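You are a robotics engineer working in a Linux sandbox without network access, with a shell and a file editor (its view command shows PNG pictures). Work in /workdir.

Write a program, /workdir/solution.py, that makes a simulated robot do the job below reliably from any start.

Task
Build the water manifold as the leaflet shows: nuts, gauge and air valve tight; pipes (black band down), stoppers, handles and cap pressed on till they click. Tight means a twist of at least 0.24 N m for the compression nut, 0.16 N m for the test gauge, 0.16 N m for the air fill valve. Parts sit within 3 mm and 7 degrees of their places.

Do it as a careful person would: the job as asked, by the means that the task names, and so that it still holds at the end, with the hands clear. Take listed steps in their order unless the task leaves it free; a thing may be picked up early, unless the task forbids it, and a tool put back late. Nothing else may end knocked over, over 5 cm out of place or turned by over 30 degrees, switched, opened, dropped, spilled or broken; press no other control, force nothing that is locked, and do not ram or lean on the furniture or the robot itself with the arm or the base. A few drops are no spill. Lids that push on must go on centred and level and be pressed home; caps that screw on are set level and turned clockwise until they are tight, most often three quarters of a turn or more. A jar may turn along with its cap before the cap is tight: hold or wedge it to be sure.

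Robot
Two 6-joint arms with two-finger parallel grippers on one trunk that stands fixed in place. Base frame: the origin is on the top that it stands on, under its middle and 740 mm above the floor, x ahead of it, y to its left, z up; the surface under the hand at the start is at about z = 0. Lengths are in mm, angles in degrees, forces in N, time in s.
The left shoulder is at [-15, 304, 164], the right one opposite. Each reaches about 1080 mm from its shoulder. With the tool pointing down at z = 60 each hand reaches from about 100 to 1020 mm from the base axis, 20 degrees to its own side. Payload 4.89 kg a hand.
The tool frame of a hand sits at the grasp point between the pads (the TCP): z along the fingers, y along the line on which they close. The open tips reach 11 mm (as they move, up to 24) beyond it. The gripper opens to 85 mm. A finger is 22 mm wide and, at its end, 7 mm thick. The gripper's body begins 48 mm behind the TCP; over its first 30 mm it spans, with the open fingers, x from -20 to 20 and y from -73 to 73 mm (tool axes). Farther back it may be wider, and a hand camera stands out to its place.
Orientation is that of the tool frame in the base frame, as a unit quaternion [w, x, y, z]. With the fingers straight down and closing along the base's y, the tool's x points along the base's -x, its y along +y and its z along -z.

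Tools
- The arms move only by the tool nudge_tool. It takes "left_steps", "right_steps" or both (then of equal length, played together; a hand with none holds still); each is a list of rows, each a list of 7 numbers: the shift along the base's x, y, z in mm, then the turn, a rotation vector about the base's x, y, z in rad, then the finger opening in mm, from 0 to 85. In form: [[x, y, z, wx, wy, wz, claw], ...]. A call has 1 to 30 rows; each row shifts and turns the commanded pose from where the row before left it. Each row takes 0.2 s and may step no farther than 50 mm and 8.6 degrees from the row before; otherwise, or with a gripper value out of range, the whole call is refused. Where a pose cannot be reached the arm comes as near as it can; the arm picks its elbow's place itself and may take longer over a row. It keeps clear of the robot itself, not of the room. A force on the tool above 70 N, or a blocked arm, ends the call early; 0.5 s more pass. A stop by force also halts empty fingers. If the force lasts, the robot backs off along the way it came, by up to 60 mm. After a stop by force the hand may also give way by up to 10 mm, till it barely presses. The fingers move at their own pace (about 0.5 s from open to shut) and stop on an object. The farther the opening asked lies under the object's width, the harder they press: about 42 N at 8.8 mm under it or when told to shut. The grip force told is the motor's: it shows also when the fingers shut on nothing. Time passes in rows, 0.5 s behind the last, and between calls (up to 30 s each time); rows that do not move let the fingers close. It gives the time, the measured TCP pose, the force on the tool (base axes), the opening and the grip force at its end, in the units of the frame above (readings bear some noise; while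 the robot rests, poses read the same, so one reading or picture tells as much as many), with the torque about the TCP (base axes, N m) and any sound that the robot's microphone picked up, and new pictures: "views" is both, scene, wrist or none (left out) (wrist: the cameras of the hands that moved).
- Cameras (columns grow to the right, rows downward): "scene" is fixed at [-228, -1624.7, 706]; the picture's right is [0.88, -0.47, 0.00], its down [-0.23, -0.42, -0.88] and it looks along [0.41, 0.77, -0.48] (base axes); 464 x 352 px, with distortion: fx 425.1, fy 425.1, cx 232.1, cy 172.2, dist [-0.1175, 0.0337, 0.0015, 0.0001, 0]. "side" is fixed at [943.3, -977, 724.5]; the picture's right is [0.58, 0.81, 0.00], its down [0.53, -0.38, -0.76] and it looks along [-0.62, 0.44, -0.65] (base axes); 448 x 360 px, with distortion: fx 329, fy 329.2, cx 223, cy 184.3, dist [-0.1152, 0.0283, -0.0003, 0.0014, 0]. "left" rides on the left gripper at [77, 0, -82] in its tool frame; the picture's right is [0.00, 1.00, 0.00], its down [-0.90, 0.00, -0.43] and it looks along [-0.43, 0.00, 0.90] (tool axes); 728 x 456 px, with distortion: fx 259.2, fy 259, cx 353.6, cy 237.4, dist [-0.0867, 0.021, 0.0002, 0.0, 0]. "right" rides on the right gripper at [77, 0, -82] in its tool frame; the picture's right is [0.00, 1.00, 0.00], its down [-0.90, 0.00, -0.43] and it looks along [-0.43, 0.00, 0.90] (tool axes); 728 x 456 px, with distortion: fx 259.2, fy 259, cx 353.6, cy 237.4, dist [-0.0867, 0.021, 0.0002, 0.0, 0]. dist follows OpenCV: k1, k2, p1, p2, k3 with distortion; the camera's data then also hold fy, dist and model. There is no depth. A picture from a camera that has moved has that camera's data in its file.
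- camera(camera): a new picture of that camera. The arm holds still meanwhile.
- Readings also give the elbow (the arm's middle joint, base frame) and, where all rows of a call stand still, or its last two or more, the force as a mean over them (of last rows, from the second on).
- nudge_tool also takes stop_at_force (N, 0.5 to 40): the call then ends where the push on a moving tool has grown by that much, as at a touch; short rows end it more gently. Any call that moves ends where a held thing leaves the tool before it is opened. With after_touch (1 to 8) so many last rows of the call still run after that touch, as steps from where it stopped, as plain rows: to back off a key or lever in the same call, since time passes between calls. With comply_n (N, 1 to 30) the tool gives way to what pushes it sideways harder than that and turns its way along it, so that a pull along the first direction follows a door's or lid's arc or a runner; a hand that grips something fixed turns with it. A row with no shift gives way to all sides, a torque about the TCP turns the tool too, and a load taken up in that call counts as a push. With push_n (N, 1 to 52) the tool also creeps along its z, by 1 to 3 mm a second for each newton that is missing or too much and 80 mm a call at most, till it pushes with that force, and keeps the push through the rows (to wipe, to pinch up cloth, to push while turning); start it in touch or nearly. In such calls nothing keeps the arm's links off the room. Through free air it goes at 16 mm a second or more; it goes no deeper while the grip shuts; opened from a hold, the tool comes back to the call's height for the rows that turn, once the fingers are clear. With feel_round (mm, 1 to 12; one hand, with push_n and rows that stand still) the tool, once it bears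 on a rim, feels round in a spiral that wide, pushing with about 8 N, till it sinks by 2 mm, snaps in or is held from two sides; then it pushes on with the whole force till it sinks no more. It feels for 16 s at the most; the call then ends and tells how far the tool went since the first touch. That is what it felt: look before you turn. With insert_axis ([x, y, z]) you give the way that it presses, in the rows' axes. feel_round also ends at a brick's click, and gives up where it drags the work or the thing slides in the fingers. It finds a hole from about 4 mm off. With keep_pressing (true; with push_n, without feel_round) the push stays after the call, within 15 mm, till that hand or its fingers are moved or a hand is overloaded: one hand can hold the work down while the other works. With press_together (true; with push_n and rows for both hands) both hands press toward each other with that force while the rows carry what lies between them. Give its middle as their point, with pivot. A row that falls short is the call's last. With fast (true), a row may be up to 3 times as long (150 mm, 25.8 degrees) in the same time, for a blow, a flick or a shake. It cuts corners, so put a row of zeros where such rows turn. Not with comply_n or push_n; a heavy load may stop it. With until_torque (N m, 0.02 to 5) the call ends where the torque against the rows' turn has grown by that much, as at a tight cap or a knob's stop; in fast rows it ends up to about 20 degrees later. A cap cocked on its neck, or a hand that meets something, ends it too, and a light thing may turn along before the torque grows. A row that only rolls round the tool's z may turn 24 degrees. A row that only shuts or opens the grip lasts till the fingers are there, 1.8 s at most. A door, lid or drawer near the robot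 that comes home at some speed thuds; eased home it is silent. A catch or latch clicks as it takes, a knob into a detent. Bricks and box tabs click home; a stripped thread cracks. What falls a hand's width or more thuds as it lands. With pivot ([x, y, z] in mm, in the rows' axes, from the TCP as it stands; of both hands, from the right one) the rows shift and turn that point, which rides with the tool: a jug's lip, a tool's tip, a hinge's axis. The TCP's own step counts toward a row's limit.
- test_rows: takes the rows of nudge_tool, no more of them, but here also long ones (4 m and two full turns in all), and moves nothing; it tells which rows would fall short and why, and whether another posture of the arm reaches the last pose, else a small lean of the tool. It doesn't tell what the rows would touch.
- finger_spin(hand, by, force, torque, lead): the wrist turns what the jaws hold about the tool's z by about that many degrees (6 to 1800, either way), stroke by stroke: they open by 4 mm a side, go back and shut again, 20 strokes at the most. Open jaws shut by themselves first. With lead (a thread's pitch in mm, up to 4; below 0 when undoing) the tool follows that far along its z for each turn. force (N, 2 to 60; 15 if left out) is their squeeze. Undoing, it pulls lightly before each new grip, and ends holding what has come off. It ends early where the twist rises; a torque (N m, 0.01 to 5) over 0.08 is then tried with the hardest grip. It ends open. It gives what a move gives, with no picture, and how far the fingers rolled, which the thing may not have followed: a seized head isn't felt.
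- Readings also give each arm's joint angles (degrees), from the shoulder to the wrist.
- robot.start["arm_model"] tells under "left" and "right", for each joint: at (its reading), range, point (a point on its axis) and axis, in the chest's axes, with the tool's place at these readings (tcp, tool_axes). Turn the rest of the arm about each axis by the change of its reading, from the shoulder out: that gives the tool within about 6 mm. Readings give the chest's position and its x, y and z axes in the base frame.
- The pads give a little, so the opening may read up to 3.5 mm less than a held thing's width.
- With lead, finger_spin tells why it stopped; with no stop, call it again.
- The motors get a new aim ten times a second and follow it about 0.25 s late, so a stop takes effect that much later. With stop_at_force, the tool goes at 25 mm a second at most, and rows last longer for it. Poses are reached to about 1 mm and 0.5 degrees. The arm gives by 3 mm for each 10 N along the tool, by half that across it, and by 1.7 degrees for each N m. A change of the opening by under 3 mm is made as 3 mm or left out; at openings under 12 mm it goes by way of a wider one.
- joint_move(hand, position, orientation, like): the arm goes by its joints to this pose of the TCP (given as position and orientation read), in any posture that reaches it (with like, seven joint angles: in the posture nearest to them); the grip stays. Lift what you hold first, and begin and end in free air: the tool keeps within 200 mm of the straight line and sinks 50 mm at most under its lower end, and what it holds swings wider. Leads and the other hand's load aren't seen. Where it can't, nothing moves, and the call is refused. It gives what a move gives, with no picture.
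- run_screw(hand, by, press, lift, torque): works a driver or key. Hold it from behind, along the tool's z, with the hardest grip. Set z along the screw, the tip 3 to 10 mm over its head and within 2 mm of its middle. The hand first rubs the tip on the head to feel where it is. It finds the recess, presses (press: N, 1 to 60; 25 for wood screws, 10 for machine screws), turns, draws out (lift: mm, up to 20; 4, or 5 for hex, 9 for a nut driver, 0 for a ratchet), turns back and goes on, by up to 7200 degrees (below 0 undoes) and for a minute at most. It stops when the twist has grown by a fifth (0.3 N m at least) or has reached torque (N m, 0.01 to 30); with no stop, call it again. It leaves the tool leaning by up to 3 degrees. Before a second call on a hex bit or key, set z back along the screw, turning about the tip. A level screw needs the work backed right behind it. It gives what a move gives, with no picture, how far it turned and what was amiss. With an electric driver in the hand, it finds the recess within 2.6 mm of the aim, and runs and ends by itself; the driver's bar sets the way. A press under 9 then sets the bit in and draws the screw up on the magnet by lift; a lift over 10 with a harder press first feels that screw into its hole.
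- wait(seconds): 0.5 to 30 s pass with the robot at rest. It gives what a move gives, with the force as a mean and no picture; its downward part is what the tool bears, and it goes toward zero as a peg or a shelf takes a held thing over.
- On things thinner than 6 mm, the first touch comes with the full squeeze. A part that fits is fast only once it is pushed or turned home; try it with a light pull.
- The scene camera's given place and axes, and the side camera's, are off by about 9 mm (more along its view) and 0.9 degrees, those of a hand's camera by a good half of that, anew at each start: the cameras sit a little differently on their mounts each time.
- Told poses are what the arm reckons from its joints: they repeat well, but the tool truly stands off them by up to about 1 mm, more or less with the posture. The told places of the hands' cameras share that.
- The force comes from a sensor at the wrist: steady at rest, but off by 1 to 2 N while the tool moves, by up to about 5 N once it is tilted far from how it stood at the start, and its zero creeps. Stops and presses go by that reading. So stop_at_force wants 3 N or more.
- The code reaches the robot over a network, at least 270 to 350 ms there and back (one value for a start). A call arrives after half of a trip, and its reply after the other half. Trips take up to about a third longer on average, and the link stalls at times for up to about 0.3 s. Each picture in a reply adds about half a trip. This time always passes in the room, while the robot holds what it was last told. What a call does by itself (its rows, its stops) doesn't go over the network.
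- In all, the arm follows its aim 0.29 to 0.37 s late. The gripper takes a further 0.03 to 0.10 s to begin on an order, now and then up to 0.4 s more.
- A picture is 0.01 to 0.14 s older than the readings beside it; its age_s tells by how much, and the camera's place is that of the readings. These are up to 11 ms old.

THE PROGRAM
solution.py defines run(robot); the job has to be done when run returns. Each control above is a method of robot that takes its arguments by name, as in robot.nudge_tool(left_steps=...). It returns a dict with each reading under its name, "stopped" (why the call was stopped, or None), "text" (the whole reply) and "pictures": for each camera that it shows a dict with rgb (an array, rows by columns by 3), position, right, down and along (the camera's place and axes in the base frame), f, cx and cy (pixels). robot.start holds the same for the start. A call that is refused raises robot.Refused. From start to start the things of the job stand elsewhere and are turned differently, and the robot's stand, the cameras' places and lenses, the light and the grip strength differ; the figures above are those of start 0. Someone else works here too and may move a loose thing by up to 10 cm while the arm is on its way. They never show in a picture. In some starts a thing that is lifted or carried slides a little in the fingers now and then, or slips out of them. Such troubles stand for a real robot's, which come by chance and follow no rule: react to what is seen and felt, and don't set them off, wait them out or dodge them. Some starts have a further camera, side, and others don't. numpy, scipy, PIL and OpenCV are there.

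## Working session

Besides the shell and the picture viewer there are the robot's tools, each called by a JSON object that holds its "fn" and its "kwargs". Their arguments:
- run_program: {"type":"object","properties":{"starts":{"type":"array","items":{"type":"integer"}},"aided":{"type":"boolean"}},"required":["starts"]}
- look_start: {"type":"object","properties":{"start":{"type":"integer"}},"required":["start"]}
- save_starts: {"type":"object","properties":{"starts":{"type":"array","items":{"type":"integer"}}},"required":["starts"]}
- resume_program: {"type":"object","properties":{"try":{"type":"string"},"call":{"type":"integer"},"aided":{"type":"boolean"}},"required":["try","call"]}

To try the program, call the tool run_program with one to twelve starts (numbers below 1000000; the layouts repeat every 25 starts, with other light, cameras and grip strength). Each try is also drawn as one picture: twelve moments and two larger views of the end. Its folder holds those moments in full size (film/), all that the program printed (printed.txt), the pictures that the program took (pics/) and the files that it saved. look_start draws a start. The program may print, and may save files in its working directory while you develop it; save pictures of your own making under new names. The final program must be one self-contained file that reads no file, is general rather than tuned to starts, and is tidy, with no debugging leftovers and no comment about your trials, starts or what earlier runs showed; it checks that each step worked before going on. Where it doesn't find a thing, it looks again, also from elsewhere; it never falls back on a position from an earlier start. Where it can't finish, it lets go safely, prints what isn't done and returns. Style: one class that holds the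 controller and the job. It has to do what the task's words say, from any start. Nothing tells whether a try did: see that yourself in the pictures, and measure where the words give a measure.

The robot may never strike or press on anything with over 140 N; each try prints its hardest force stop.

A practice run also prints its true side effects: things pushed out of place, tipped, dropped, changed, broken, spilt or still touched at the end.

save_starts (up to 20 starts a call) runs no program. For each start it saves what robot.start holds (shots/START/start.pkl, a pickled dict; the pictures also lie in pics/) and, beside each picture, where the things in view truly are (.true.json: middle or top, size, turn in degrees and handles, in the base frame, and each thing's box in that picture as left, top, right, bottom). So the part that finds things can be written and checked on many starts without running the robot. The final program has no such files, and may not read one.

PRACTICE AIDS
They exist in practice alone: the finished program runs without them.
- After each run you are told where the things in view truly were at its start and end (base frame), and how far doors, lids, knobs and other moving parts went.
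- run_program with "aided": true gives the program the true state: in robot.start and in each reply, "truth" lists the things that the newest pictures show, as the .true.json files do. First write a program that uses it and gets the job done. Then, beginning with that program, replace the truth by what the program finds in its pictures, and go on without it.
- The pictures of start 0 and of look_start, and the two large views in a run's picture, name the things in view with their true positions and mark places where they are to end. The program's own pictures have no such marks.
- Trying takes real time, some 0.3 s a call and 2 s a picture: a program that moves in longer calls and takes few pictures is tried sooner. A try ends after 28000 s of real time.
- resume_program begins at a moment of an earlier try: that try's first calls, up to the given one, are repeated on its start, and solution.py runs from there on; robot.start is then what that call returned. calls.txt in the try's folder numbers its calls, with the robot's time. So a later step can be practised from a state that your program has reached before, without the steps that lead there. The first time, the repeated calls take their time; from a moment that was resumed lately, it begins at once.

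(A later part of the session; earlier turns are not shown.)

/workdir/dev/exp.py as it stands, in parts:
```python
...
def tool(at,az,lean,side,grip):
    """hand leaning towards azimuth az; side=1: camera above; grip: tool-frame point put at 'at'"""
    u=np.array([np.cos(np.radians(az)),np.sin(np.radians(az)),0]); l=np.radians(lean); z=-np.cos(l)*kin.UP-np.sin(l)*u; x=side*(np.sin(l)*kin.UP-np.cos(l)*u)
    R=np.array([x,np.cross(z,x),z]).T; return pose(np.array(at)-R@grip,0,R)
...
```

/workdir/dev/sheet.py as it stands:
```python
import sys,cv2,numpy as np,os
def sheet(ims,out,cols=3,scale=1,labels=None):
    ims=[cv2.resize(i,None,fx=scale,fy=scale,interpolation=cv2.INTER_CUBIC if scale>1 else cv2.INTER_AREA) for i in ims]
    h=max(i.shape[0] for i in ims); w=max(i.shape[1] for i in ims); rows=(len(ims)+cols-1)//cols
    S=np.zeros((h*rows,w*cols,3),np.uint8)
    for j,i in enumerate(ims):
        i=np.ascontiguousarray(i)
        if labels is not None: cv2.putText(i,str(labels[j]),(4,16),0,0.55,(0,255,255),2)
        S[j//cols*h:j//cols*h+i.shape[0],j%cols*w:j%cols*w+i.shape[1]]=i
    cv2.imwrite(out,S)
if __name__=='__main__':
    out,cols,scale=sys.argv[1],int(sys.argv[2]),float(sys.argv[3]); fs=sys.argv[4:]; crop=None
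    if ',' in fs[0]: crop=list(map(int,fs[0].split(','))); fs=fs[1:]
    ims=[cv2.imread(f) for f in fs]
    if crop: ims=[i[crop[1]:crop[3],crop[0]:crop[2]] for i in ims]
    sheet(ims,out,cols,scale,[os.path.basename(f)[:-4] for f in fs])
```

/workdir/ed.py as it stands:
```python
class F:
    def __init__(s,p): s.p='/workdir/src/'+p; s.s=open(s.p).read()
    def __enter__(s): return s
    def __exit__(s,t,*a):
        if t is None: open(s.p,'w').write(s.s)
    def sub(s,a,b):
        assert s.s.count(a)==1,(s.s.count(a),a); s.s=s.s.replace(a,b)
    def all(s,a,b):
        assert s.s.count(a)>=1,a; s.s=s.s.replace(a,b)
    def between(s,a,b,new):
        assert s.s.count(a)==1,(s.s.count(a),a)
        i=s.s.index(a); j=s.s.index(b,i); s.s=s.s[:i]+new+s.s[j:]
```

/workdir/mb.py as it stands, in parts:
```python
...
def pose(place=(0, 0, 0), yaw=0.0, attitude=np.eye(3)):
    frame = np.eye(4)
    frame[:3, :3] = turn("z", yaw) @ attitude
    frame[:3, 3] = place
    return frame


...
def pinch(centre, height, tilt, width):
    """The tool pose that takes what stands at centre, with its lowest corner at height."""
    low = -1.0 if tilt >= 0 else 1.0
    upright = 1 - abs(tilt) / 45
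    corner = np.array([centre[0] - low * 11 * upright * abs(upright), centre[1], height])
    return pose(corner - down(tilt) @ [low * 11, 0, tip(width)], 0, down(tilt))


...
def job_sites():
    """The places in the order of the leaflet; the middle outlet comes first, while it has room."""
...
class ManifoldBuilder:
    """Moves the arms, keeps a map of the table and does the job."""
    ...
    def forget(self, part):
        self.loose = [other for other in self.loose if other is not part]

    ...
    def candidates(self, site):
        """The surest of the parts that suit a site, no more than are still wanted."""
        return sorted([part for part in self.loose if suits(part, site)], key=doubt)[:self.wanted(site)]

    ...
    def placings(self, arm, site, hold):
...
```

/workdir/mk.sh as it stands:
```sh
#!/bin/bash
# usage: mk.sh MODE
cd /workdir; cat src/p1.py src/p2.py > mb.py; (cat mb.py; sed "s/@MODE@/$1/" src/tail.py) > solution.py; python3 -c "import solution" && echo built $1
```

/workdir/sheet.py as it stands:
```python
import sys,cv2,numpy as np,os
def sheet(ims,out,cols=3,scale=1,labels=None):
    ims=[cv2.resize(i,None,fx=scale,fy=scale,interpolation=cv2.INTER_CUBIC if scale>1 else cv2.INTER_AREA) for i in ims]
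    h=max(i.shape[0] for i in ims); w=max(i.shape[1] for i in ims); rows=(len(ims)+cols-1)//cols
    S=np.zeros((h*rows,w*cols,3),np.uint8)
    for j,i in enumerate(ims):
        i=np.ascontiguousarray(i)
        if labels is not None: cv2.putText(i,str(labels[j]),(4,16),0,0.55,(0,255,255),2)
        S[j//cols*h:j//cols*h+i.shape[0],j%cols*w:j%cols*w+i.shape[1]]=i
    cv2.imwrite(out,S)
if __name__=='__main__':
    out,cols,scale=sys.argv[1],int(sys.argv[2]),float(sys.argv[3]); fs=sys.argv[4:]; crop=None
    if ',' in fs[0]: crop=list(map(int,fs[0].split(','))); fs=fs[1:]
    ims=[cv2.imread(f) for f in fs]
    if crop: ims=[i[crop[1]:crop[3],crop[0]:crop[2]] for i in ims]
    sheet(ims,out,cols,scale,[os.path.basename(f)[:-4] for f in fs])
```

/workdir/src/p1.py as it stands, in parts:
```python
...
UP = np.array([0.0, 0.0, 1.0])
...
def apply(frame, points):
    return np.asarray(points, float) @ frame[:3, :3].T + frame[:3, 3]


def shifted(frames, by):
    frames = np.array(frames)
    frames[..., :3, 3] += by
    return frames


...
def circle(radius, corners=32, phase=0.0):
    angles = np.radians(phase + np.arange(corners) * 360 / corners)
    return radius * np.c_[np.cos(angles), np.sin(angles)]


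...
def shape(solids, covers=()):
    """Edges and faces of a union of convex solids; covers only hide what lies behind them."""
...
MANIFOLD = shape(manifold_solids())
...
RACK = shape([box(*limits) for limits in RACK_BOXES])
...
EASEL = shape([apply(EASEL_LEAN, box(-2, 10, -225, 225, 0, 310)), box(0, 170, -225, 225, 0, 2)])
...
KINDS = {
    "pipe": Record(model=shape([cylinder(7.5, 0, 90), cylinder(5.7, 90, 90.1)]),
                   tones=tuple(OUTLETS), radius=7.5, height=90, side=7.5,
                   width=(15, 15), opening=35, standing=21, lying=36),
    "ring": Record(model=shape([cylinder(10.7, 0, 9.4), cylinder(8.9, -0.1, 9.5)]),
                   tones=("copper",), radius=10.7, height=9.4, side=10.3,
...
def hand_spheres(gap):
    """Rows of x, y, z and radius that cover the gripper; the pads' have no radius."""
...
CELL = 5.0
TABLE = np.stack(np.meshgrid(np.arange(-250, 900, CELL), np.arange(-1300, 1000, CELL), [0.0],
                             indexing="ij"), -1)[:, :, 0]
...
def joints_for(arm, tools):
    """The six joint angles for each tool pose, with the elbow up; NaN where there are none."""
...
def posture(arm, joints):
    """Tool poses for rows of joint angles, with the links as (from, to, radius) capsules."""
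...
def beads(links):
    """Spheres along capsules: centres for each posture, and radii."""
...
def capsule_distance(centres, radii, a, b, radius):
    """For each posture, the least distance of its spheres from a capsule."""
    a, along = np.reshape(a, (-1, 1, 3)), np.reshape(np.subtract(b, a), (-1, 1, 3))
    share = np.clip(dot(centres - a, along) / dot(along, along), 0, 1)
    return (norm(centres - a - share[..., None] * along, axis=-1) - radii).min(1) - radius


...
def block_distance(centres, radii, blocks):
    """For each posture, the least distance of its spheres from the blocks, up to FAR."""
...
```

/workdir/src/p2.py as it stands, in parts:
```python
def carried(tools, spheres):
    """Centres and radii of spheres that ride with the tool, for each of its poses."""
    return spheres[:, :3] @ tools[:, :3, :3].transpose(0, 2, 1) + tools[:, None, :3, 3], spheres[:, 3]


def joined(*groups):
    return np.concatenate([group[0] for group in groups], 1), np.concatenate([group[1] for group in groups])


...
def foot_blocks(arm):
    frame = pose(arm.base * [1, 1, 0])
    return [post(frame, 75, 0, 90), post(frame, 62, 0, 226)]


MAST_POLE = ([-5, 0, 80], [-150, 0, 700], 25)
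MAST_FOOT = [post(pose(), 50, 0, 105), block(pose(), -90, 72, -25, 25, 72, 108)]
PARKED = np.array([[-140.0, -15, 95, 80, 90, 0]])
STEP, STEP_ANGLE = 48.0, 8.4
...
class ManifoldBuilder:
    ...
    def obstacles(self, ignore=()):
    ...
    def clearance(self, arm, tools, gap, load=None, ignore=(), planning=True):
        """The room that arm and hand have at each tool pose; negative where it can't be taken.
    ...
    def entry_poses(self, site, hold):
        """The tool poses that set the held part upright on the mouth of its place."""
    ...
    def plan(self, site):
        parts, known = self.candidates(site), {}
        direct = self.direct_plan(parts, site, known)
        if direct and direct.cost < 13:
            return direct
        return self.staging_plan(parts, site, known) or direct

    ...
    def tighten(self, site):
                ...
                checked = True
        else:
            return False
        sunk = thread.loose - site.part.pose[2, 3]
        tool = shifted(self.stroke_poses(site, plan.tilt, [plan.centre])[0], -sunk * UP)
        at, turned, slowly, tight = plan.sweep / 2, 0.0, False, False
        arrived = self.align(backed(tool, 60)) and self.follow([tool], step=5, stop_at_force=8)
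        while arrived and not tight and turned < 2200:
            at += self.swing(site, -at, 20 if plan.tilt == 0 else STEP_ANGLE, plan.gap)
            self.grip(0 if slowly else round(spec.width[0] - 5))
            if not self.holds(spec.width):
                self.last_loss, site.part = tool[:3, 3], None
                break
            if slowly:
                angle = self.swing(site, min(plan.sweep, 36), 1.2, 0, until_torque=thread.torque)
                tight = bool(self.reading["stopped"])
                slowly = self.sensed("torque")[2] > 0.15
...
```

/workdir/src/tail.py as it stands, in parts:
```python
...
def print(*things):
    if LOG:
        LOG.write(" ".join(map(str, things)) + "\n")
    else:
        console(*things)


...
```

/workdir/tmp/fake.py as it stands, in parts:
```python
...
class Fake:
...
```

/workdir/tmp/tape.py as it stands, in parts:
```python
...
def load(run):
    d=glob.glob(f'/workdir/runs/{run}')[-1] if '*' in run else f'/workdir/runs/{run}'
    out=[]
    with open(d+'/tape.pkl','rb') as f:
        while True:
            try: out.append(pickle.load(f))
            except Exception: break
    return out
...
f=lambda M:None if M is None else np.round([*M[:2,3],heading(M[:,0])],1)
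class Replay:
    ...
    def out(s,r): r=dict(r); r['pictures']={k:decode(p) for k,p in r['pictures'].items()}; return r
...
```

```bash
cd /workdir && python3 - <<'E'
from ed import F
with F('p2.py') as f:
    f.sub("20 if plan.tilt == 0 else STEP_ANGLE, plan.gap","STEP_ANGLE, plan.gap")
E
./mk.sh full; cd tmp; grep -A12 "complete(white handle" dry0.txt | cut -c1-200 | head -14;  grep -A30 "complete(red handle" dry0.txt | grep -v "   #" | cut -c1-220 | head -24; cat > mapv.py <<'E'
from tape import *
def draw(st,sc=3):
    b=Record(**st); im=np.zeros((*b.bare.shape,3),np.uint8); im[b.bare]=(60,110,60); im[b.unknown<0]=(40,40,140)
    im=cv2.resize(im[::-1,::-1],None,fx=sc,fy=sc,interpolation=0)
    P=lambda p:np.int32(np.c_[(TABLE[0,-1,1]-p[:,1])/CELL*sc,(TABLE[-1,0,0]-p[:,0])/CELL*sc])
    for m,F in((MANIFOLD,b.manifold),(RACK,b.rack),(EASEL,b.easel),*[(KINDS[p.kind].model,p.pose) for p in b.loose]):
        for s in m.solids: cv2.polylines(im,[cv2.convexHull(P(apply(F,s)))],True,(255,255,255))
    for a in b.arms: cv2.circle(im,tuple(P(a.base[None])[0]),int(75/CELL*sc),(255,200,0))
    return im[20*sc:-30*sc,60*sc:-30*sc]
if __name__=='__main__': sheet([draw(pickle.load(open(f'/workdir/tmp/st{n}.pkl','rb')),2) for n in sys.argv[1:]],'/workdir/tmp/a.png',2,1)
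E
python3 mapv.py 0 3 4 13 16 18
```

```text
built full
> complete(white handle)
> plan(white handle)
< plan = None cpu 2.6
SEARCH
> plan(white handle)
< plan = None cpu 2.8
SEARCH
> plan(white handle)
< plan = None cpu 2.7
SEARCH
> plan(white handle)
< plan = None cpu 2.9
SEARCH
> complete(red handle)
> plan(red handle)
< plan = plan right direct=False cost=0.0 w=(42, 42) red handle lying [ 416.3 -921.3] dir -133 r456 s1.22 tool [407.6 -930.5 25.7] yaw -133 tilt 45 rest [210.0 -860.0 2.6 yaw 130.0] standing cpu 4.0
> take(plan right direct=False cost=0.0 w=(42, 42) red handle lying [ 416.3 -921.3] dir -133 r456 s1.22 tool [407.6 -930.5 25.7] yaw -133 tilt 45 rest [210.0 -860.0 2.6 yaw 130.0] standing)
< take = True cpu 0.0
> put_down([210.0 -860.0 2.6 yaw 130.0])
< put_down = None cpu 0.5
> plan(red handle)
< plan = None cpu 3.4
SEARCH
> plan(red handle)
< plan = None cpu 3.4
SEARCH
> plan(red handle)
< plan = None cpu 3.5
SEARCH
> plan(red handle)
< plan = None cpu 3.6
SEARCH
> plan(red handle)
```

View /workdir/tmp/a.png

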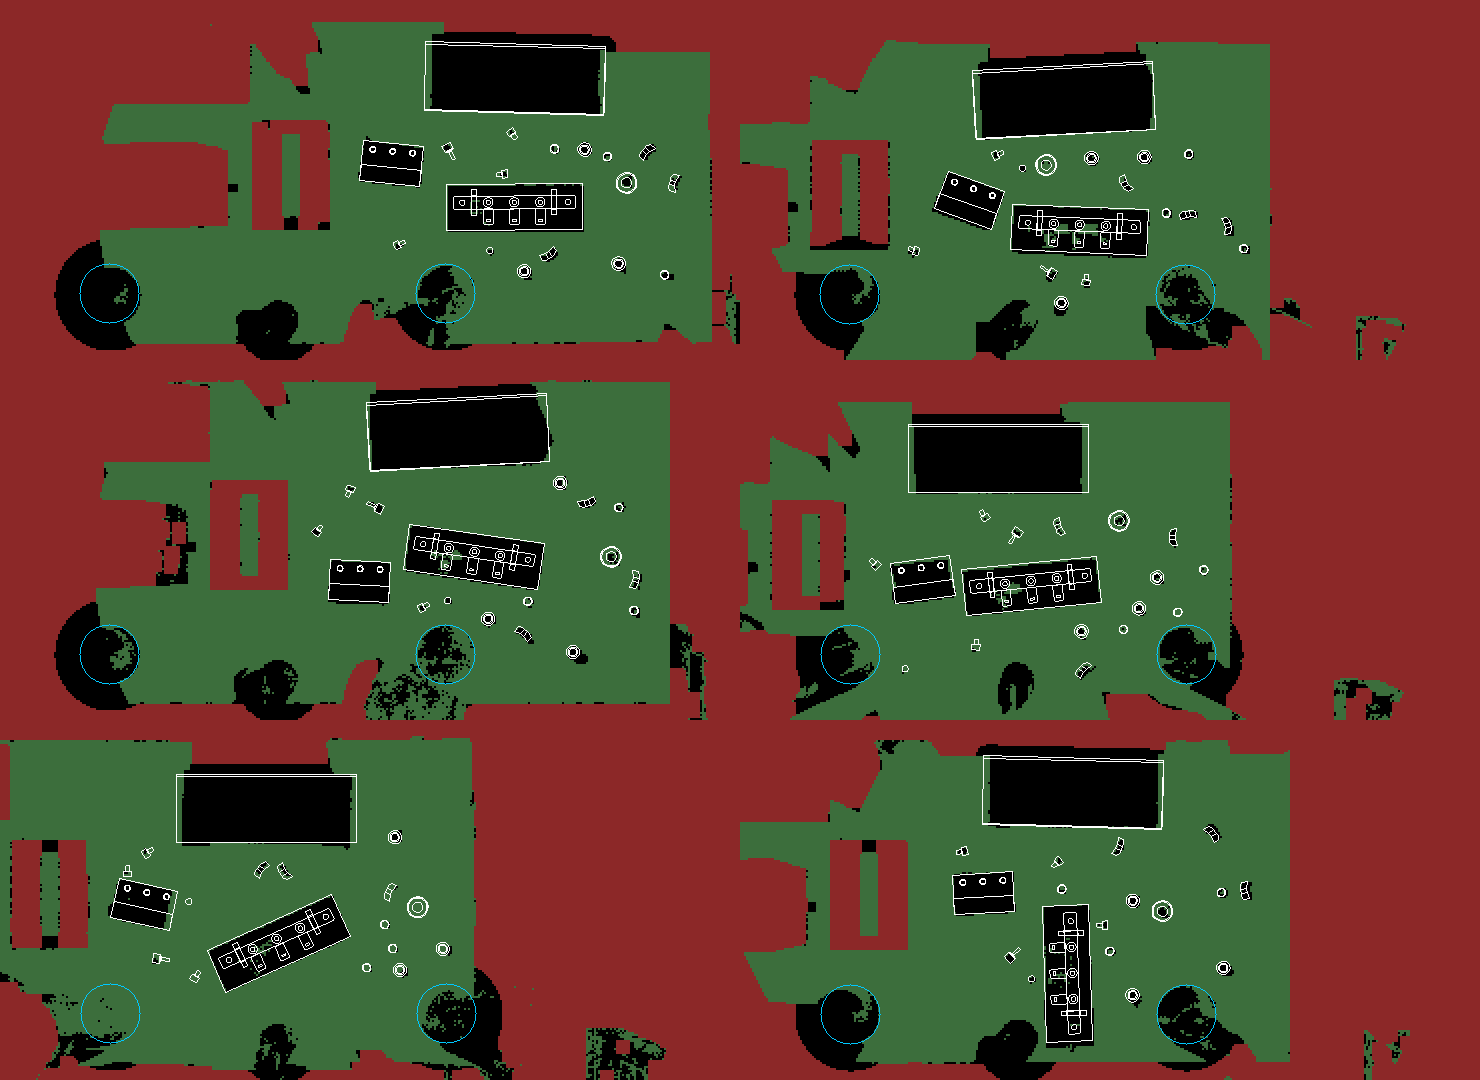

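```bash
cd /workdir/tmp && cat > hd.py <<'E'
from tape import *
import mb
from fake import Fake
def builder(n,upto):
    st=pickle.load(open(f'/workdir/tmp/st{n}.pkl','rb')); b=mb.ManifoldBuilder(Fake(n)); vars(b).update({k:v for k,v in st.items() if k in vars(b) and k!='reading'}); b.sites=job_sites()
    for s in b.sites[:upto]:
        p=b.candidates(s)[0]; b.forget(p); s.part=p; p.racked=False; p.pose=pose([s.x,s.y,{"ring":68,"nut":59}.get(s.kind,s.seat)])
    return b
if __name__=='__main__':
  for n in sorted(int(p[15:-4]) for p in glob.glob('/workdir/tmp/st[0-9]*.pkl')):
    b=builder(n,12); out=[]
    for s in b.sites[12:15]:
        o=''
        for arm in b.arms:
            ok=[]
            for t in (0,-10,-20,-35,-45,-55,20,35,45,55):
                hold=inv(pose(yaw=90)@pinch([0,0],5,t,42))
                if b.placings(arm,s,hold): ok.append(t)
            o+=f' {arm.name[0]}{ok}'.replace(', ',',')
        out.append(s.tone[0]+o)
    print(n,f(b.manifold),' | '.join(out))
E
python3 hd.py
```

```text
0 [ 276.7 -590.8  -89.7] w r[] l[] | r r[] l[] | b r[-20,-35,-45,20,35,45] l[]
1 [277.3   9.5 -90.1] w r[-20,-35,-45,20,35,45] l[-20,-35,-45,20,35,45] | r r[-20,-35,20,35] l[-20,-35,-45,-55,20,35,45,55] | b r[-20,-35,-45,20,35,45] l[-20,-35,20,35]
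2 [ 259.7 -127.5 -103.2] w r[-20,-35,-45,20,35,45] l[-20,-35,20,35] | r r[-20,-35,-45,20,35,45] l[-20,-35,-45,20,35,45] | b r[-20,20] l[-20,-35,20,35]
3 [ 220.4 -154.   -92.4] w r[-20,-35,20,35] l[-20,20] | r r[-20,-35,-45,20,35,45] l[-20,20] | b r[] l[-20,-35,-45,-55,20,35,45,55]
4 [ 303.  -489.6  -98.3] w r[] l[] | r r[] l[] | b r[] l[]
5 [ 180.9 -186.  -171. ] w r[-20,-35,-45,-55,20,35,45,55] l[-20,-35,-45,20,35,45] | r r[-20,-35,-45,-55,20,35,45,55] l[-20,-35,20,35] | b r[-20,-35,20,35,45] l[-20,-35,20,35]
6 [284.8  -5.5 -89.3] w r[-20,-35,-45,20,35,45] l[-20,-35,-45,20,35,45] | r r[-20,-35,-45,20,35,45] l[-20,-35,-45,20,35,45] | b r[-20,-35,-45,-55,20,35,45,55] l[-20,-35,20,35]
7 [ 191.6 -198.3 -176.6] w r[-20,-35,-45,-55,20,35,45,55] l[-20,-35,-45,-55,20,35,45,55] | r r[-20,-35,-45,-55,20,35,45,55] l[-20,-35,-45,-55,20,35,45,55] | b r[-20,-35,-45,-55,20,35,45,55] l[-20,-35,-45,20,35,45]
8 [ 197.8 -183.6 -175.9] w r[-20,-35,-45,-55,20,35,45,55] l[-20,-35,-45,-55,20,35,45,55] | r r[-20,-35,-45,-55,20,35,45,55] l[-20,-35,-45,-55,20,35,45,55] | b r[-20,-35,-45,-55,20,35,45,55] l[-20,-35,-45,20,35,45]
9 [205.  -93.5 109.9] w r[-20,-35,-45,20,35,45,55] l[-20,-35,-45,-55,20,35,45,55] | r r[20,35,45,55] l[-20,-35,-45,-55,20,35,45,55] | b r[-20,-35,-45,-55,20,35,45,55] l[-20,-35,-45,-55,20,35,45,55]
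10 [285.6 -86.  -91.9] w r[-20,-35,-45,-55,20,35,45,55] l[-20,-35,20,35] | r r[-20,-35,-45,20,35,45] l[-20,-35,-45,20,35,45] | b r[-20,-35,20,35] l[-20,-35,20,35]
11 [275.7 -87.3 -95. ] w r[-20,-35,-45,20,35,45] l[-20,-35,20,35] | r r[-20,-35,-45,20,35,45] l[-20,-35,-45,20,35,45] | b r[-20,-35,-45,20,35,45] l[-20,-35,20,35]
13 [230.  -33.6 -84.2] w r[-20,-35,20,35] l[-20,20] | r r[-20,20,35] l[-20,20,35] | b r[-20,-35,-45,20,35,45] l[-20,20]
15 [ 181.5 -207.4   -7.8] w r[] l[20] | r r[] l[] | b r[] l[-20,20]
16 [236.9  -1.4 -65.9] w r[-20,-35,-45,20,35,45] l[-20,-35,20,35] | r r[-20,20,35] l[-20,20,35] | b r[-20,-35,20,35] l[-20,-35,-45,20,35,45]
18 [ 161.8 -123.6 -178. ] w r[-20,-35,-45,-55,20,35,45,55] l[-20,-35,-45,20,35,45] | r r[-20,-35,-45,-55,20,35,45,55] l[-20,-35,-45,20,35,45] | b r[-20,20,35] l[-20,20,35]
21 [252.7 -33.7  -1.4] w r[-20,-35,20,35] l[-20,-35,-45,-55,20,35,45,55] | r r[-20,20] l[-20,-35,-45,-55,20,35,45,55] | b r[-20,-35,-45,20,35,45] l[-20,-35,-45,-55,20,35,45,55]
22 [278.4  21.4   1.1] w r[-20,-35,-45,-55,20,35,45,55] l[-20,-35,-45,-55,20,35,45,55] | r r[-20,-35,20,35] l[-20,-35,-45,-55,20,35,45,55] | b r[-20,-35,-45,-55,20,35,45,55] l[-20,-35,-45,-55,20,35,45,55]
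24 [281.7  28.7 -89.6] w r[-20,-35,-45,20,35,45] l[-20,-35,-45,20,35,45] | r r[-20,-35,20,35] l[-20,-35,-45,-55,20,35,45,55] | b r[-20,-35,-45,20,35,45] l[-20,-35,-45,20,35,45]
```

```bash
cd /workdir/tmp && cat > terms.py <<'E'
from hd import *
def terms(b,arm,tool,gap,ignore=()):
    flat=tool[None]; j=joints_for(arm,flat)
    if np.isnan(j).any(): return 'no IK'
    links=posture(arm,j)[1]; sp=hand_spheres(gap); outline=np.vstack([hand_spheres(85)[:4], hand_spheres(85)[4::3]])
    wrist, limbs = beads(links[4:]), beads(links[1:4]); c,r=joined(carried(flat,sp),wrist,beads(links[3:4])); far=joined(carried(flat,outline),wrist); whole=joined(far,limbs)
    others=posture(arm.other,PARKED)[1]+[(arm.other.base*[1,1,0],arm.other.base,72)]
    cells = np.clip((c[..., :2] - TABLE[0, 0, :2]) / CELL + 0.5, 0, np.array(TABLE.shape[:2]) - 1)
    outside, height = b.unknown[cells[..., 0].astype(int), cells[..., 1].astype(int)], c[..., 2]
    unseen = np.max([outside, (height - 100 + 1.75 * outside) / 2, height - 280], 0)
    d=dict(blocks=block_distance(c,r,b.obstacles(ignore)+MAST_FOOT),unseen=(unseen-r).min(1),foot=block_distance(*far,foot_blocks(arm))-11,sh=capsule_distance(*far,*links[0])-10,up=capsule_distance(*far,*links[1])-22,pole=capsule_distance(*whole,*MAST_POLE)-12,other=np.min([capsule_distance(*whole,*l)-35 for l in others],0))
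    return f'{j[0].round(0)} '+' '.join(f'{k} {v[0]:.0f}' for k,v in d.items() if v[0]<15)
if __name__=='__main__':
  for n,k in ((0,12),(4,12),(4,14),(15,12),(15,13),(3,14)):
    b=builder(n,12); s=b.sites[k]
    for arm in b.arms[:1 if n in(0,4) else 2]:
      for t in (0,-12,-20,20,35):
        hold=inv(pose(yaw=90)@pinch([0,0],5,t,42))
        T=b.entry_poses(s,hold); T=T[np.argmax([(apply(inv(b.manifold),apply(x,[0,0,-100] if t else [-77,0,0]))[1])*(-1 if t else 1) for x in T])]
        print(n,s.tone,arm.name,t,terms(b,arm,shifted(T,-(s.entry-s.seat)*UP),49),'||',terms(b,arm,shifted(T,45*UP),49))
E
python3 terms.py
```

```text
0 white right 0 [-75. -31. 153. 122.  90. -75.] blocks -6 || [-75. -37. 147. 109.  90. -75.] 
0 white right -12 [-90. -42. 157. 114.  78. -90.] blocks 2 || [-90. -47. 149. 102.  78. -90.] 
0 white right -20 [-102.  -50.  158.  104.   70. -103.] blocks 14 sh -1 up 2 || [-102.  -54.  151.   93.   70. -103.] sh -7 up -1
0 white right 20 [-102.  -50.  158.  104.   70.   77.] blocks 9 sh -3 up 0 || [-102.  -54.  151.   93.   70.   77.] sh -6 up -1
0 white right 35 [-126.  -59.  159.   77.   62.   48.] sh -49 up -40 || [-126.  -60.  151.   68.   62.   48.] sh -50 up -39
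4 white right 0 [-55. -41. 156. 114.  90. -46.] blocks -6 || [-55. -46. 149. 102.  90. -46.] 
4 white right -12 [-71. -64. 160. 102.  79. -62.] blocks 2 sh -12 up 1 pole -38 || [-71. -65. 153.  93.  79. -62.] sh -3 up 5 pole -41
4 white right -20 [-98. -91. 158.  67.  70. -89.] blocks 14 sh -56 up -50 || [-98. -85. 151.  66.  70. -89.] sh -45 up -39
4 white right 20 [-98. -91. 158.  67.  70.  91.] blocks 9 sh -66 up -58 || [-98. -85. 151.  66.  70.  91.] sh -40 up -34
4 white right 35 no IK || no IK
4 blue right 0 [-67. -35. 154. 119.  90. -58.] blocks -6 || [-67. -41. 147. 107.  90. -58.] 
4 blue right -12 [-82. -51. 159. 111.  78. -74.] blocks 2 sh 12 up 6 || [-82. -55. 151. 100.  78. -74.] sh 12
4 blue right -20 [-98. -67. 160.  93.  70. -90.] blocks 14 sh -25 up -18 || [-98. -67. 153.  86.  70. -90.] sh -23 up -14
4 blue right 20 [-98. -67. 160.  93.  70.  90.] blocks 9 sh -32 up -23 || [-98. -67. 153.  86.  70.  90.] sh -26 up -16
4 blue right 35 no IK || no IK
15 white right 0 [ 18. -44. 156. 113.  90. -64.] blocks -6 || [ 18. -48. 149. 101.  90. -64.] 
15 white right -12 [ -2. -65. 159.  96.  78. -84.] blocks 2 unseen 14 sh -29 up -24 || [ -2. -65. 152.  88.  78. -84.] sh -32 up -25
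15 white right -20 [ -26.  -84.  158.   67.   71. -109.] blocks 14 unseen -107 sh -54 up -51 || [ -26.  -79.  150.   64.   71. -109.] unseen -78 sh -54 up -46
15 white right 20 [-26. -84. 158.  67.  71.  71.] blocks 9 unseen -107 sh -67 up -66 || [-26. -79. 150.  64.  71.  71.] unseen -78 sh -55 up -48
15 white right 35 no IK || no IK
15 white left 0 [ 68.  32.  90. 122.  90. 151.] blocks -6 || [ 68.  28.  87. 115.  90. 151.] 
15 white left -12 [ 70.  37.  79. 105.  95. 153.] blocks 2 other -1 || [ 70.  34.  75.  98.  95. 153.] other 11
15 white left -20 [ 72.  41.  71.  94.  99. 155.] blocks 14 other -9 || [ 72.  39.  67.  87.  99. 155.] other -3
15 white left 20 [ 72.  41.  71.  94.  99. -25.] blocks 9 || [ 72.  39.  67.  87.  99. -25.] 
15 white left 35 [ 74.  51.  53.  72. 104. -20.] other -24 || [ 74.  50.  48.  65. 104. -20.] other -29
15 red right 0 [ 31. -52. 158. 106.  90. -51.] blocks -6 sh -1 up 14 || [ 31. -55. 150.  95.  90. -51.] sh 6 up 10
15 red right -12 [  6. -82. 159.  79.  78. -76.] blocks 2 unseen -33 foot 3 sh -52 up -46 || [  6. -78. 151.  76.  78. -76.] unseen -17 foot 3 sh -47 up -38
15 red right -20 no IK || no IK
15 red right 20 no IK || no IK
15 red right 35 no IK || no IK
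15 red left 0 [ 74.  30.  93. 123.  90. 156.] blocks -6 other -9 || [ 74.  26.  90. 116.  90. 156.] other 8
15 red left -12 [ 75.  35.  82. 106.  95. 158.] blocks 2 other -31 || [ 75.  32.  79.  99.  95. 158.] other -17
15 red left -20 [ 76.  39.  74.  94.  97. 160.] blocks 14 other -42 || [ 76.  36.  70.  88.  97. 160.] other -33
15 red left 20 [ 76.  39.  74.  94.  97. -20.] blocks 9 other -4 || [ 76.  36.  70.  88.  97. -20.] other 9
15 red left 35 [ 78.  49.  57.  73. 101. -17.] pole 6 other -42 || [ 78.  47.  52.  66. 101. -17.] pole 13 other -22
3 blue right 0 [ 24. -35. 154. 119.  90.  26.] blocks -6 || [ 24. -41. 148. 107.  90.  26.] 
3 blue right -12 [ 32. -39. 159. 130.  97.  34.] blocks 2 up 2 || [ 32. -45. 152. 116.  97.  34.] 
3 blue right -20 [ 39. -38. 162. 139. 103.  40.] blocks 14 foot -1 sh 0 up -17 || [ 39. -46. 155. 124. 103.  40.] 
3 blue right 20 [  39.  -38.  162.  139.  103. -140.] blocks 9 foot -1 sh 0 up -17 || [  39.  -46.  155.  124.  103. -140.] 
3 blue right 35 [  55.  -25.  166.  162.  119. -128.] foot -38 sh -35 up -49 || [  55.  -40.  160.  140.  119. -128.] foot 14 sh 13 up -5
3 blue left 0 [ 67.  29.  94. 123.  90.  65.] blocks -6 || [ 67.  26.  91. 116.  90.  65.] 
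3 blue left -12 [ 71.  29.  96. 130. 101.  68.] blocks 2 || [ 71.  25.  93. 123. 101.  68.] 
3 blue left -20 [ 74.  30.  98. 134. 109.  71.] blocks 14 || [ 74.  26.  95. 127. 109.  71.] 
3 blue left 20 [  74.   30.   98.  134.  109. -109.] blocks 9 || [  74.   26.   95.  127.  109. -109.] 
3 blue left 35 [  79.   32.  100.  141.  124. -106.]  || [  79.   28.   97.  134.  124. -106.] 
```

```bash
cd /workdir/tmp && python3 -c "
import pickle
s=pickle.load(open('../shots/0/start.pkl','rb'))
for h in ('right','left'): print(s['arm_model'][h]['range'],s['arm_model'][h]['at'])
"; cat > hd2.py <<'E'
from hd import *
import terms
for pan in (-140,-165):
  mb.PARKED[0,0]=pan
  for n in (0,4,15,3,13,9):
    b=builder(n,12); out=[]
    for s in b.sites[12:15]:
        o=''
        for arm in b.arms:
            ok=[]
            for t in (0,2,-5,-8,-11,-14,-20,12,16,20):
                hold=inv(pose(yaw=90)@pinch([0,0],10,t,42)); T=b.entry_poses(s,hold)
                r=b.clearance(arm,[shifted(T,z*UP) for z in (-7.7,10,45)],49).min(0).max()
                if r>-3: ok.append(f'{t}:{r:.0f}')
            o+=f' {arm.name[0]}['+' '.join(ok)+']'
        out.append(s.tone[0]+o)
    print(pan,n,'\n        '.join(out))
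E
python3 hd2.py
```

```text
[[-170.0, 170.0], [-95.0, 112.0], [0.0, 0.0], [2.0, 164.0], [-66.0, 273.0], [-170.0, 170.0], [-175.0, 175.0]] [-88.47, 1.15, 0.0, 92.09, 93.32, 89.98, -88.44]
[[-170.0, 170.0], [-95.0, 112.0], [0.0, 0.0], [2.0, 164.0], [-66.0, 273.0], [-170.0, 170.0], [-175.0, 175.0]] [32.91, 12.74, 0.0, 86.44, 99.2, 89.99, 32.9]
-140 0 w r[0:2 2:4 -5:-0 -8:3 -11:6 -14:9 12:6 16:9] l[]
        r r[0:2 2:4] l[]
        b r[0:2 2:4 -5:-0 -8:3 -11:6 -14:9 -20:17 12:6 16:9 20:13] l[]
-140 4 w r[0:2 2:4] l[]
        r r[0:2 2:4] l[]
        b r[0:2 2:4 -5:-0 -8:3] l[]
-140 15 w r[0:2 2:4] l[0:2 2:4 -5:-0 -8:3 -11:0 12:6 16:9 20:13]
        r r[0:2] l[0:2 2:4 12:6 16:3]
        b r[0:2 2:4 -5:-0 -8:3 -11:6 -14:9 12:6] l[0:2 2:4 -5:-0 -8:3 -11:6 -14:9 -20:17 12:6 16:9 20:13]
-140 3 w r[0:2 2:4 -5:-0 -8:3 -11:6 -14:9 -20:17 12:6 16:9 20:13] l[0:2 2:4 -5:-0 -8:3 -11:6 -14:9 -20:17 12:6 16:9 20:13]
        r r[0:2 2:4 -5:-0 -8:3 -11:6 -14:9 -20:17 12:6 16:9 20:13] l[0:2 2:4 -5:-0 -8:3 -11:6 -14:9 -20:17 12:6 16:9 20:13]
        b r[0:2 2:4 -5:-0 -8:3] l[0:2 2:4 -5:-0 -8:3 -11:6 -14:9 -20:17 12:6 16:9 20:13]
-140 13 w r[0:2 2:4 -5:-0 -8:3 -11:6 -14:9 -20:17 12:6 16:9 20:13] l[0:2 2:4 -5:-0 -8:3 -11:6 -14:9 -20:17 12:6 16:9 20:13]
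        r r[0:2 2:4 -5:-0 -8:3 -11:6 -14:9 -20:17 12:6 16:9 20:13] l[0:2 2:4 -5:-0 -8:3 -11:6 -14:9 -20:17 12:6 16:9 20:13]
        b r[0:2 2:4 -5:-0 -8:3 -11:6 -14:9 -20:17 12:6 16:9 20:13] l[0:2 2:4 -5:-0 -8:3 -11:6 -14:9 -20:17 12:6 16:9 20:13]
-140 9 w r[0:2 2:4 -5:-0 -8:3 -11:6 -14:9 -20:17 12:6 16:9 20:13] l[0:2 2:4 -5:-0 -8:3 -11:6 -14:9 -20:17 12:6 16:9 20:13]
        r r[0:2 2:4 -5:-0 -8:3 12:6 16:9 20:13] l[0:2 2:4 -5:-0 -8:3 -11:6 -14:9 -20:17 12:6 16:9 20:13]
        b r[0:2 2:4 -5:-0 -8:3 -11:6 -14:9 -20:17 12:6 16:9 20:13] l[0:2 2:4 -5:-0 -8:3 -11:6 -14:9 -20:17 12:6 16:9 20:13]
-165 0 w r[0:2 2:4 -5:-0 -8:3 -11:6 -14:9 12:6 16:9] l[]
        r r[0:2 2:4] l[]
        b r[0:2 2:4 -5:-0 -8:3 -11:6 -14:9 -20:17 12:6 16:9 20:13] l[]
-165 4 w r[0:2 2:4] l[]
        r r[0:2 2:4] l[0:2 2:4 -5:-0 -8:1 12:6 16:5 20:3]
        b r[0:2 2:4 -5:-0 -8:3] l[]
-165 15 w r[0:2 2:4] l[0:2 2:4 -5:-0 -8:3 -11:0 12:6 16:9 20:13]
        r r[0:2] l[0:2 2:4 12:6 16:3]
        b r[0:2 2:4 -5:-0 -8:3 -11:6 -14:9 12:6] l[0:2 2:4 -5:-0 -8:3 -11:6 -14:9 -20:17 12:6 16:9 20:13]
-165 3 w r[0:2 2:4 -5:-0 -8:3 -11:6 -14:9 -20:17 12:6 16:9 20:13] l[0:2 2:4 -5:-0 -8:3 -11:6 -14:9 -20:17 12:6 16:9 20:13]
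        r r[0:2 2:4 -5:-0 -8:3 -11:6 -14:9 -20:17 12:6 16:9 20:13] l[0:2 2:4 -5:-0 -8:3 -11:6 -14:9 -20:17 12:6 16:9 20:13]
        b r[0:2 2:4 -5:-0 -8:3] l[0:2 2:4 -5:-0 -8:3 -11:6 -14:9 -20:17 12:6 16:9 20:13]
-165 13 w r[0:2 2:4 -5:-0 -8:3 -11:6 -14:9 -20:17 12:6 16:9 20:13] l[0:2 2:4 -5:-0 -8:3 -11:6 -14:9 -20:17 12:6 16:9 20:13]
        r r[0:2 2:4 -5:-0 -8:3 -11:6 -14:9 -20:17 12:6 16:9 20:13] l[0:2 2:4 -5:-0 -8:3 -11:6 -14:9 -20:17 12:6 16:9 20:13]
        b r[0:2 2:4 -5:-0 -8:3 -11:6 -14:9 -20:17 12:6 16:9 20:13] l[0:2 2:4 -5:-0 -8:3 -11:6 -14:9 -20:17 12:6 16:9 20:13]
-165 9 w r[0:2 2:4 -5:-0 -8:3 -11:6 -14:9 -20:17 12:6 16:9 20:13] l[0:2 2:4 -5:-0 -8:3 -11:6 -14:9 -20:17 12:6 16:9 20:13]
        r r[0:2 2:4 -5:-0 -8:3 12:6 16:9 20:13] l[0:2 2:4 -5:-0 -8:3 -11:6 -14:9 -20:17 12:6 16:9 20:13]
        b r[0:2 2:4 -5:-0 -8:3 -11:6 -14:9 -20:17 12:6 16:9 20:13] l[0:2 2:4 -5:-0 -8:3 -11:6 -14:9 -20:17 12:6 16:9 20:13]
```

```bash
cd /workdir; ls; wc -l src/*.py; cat mk.sh; cat ed.py
```

```text
dev
ed.py
mb.py
mk.sh
pics
runs
sheet.py
shots
solution.py
src
start0
tmp
tools_sheet.py
  716 src/p1.py
 1019 src/p2.py
  153 src/tail.py
 1888 total
#!/bin/bash
# usage: mk.sh MODE
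cd /workdir; cat src/p1.py src/p2.py > mb.py; (cat mb.py; sed "s/@MODE@/$1/" src/tail.py) > solution.py; python3 -c "import solution" && echo built $1
class F:
    def __init__(s,p): s.p='/workdir/src/'+p; s.s=open(s.p).read()
    def __enter__(s): return s
    def __exit__(s,t,*a):
        if t is None: open(s.p,'w').write(s.s)
    def sub(s,a,b):
        assert s.s.count(a)==1,(s.s.count(a),a); s.s=s.s.replace(a,b)
    def all(s,a,b):
        assert s.s.count(a)>=1,a; s.s=s.s.replace(a,b)
    def between(s,a,b,new):
        assert s.s.count(a)==1,(s.s.count(a),a)
        i=s.s.index(a); j=s.s.index(b,i); s.s=s.s[:i]+new+s.s[j:]
```

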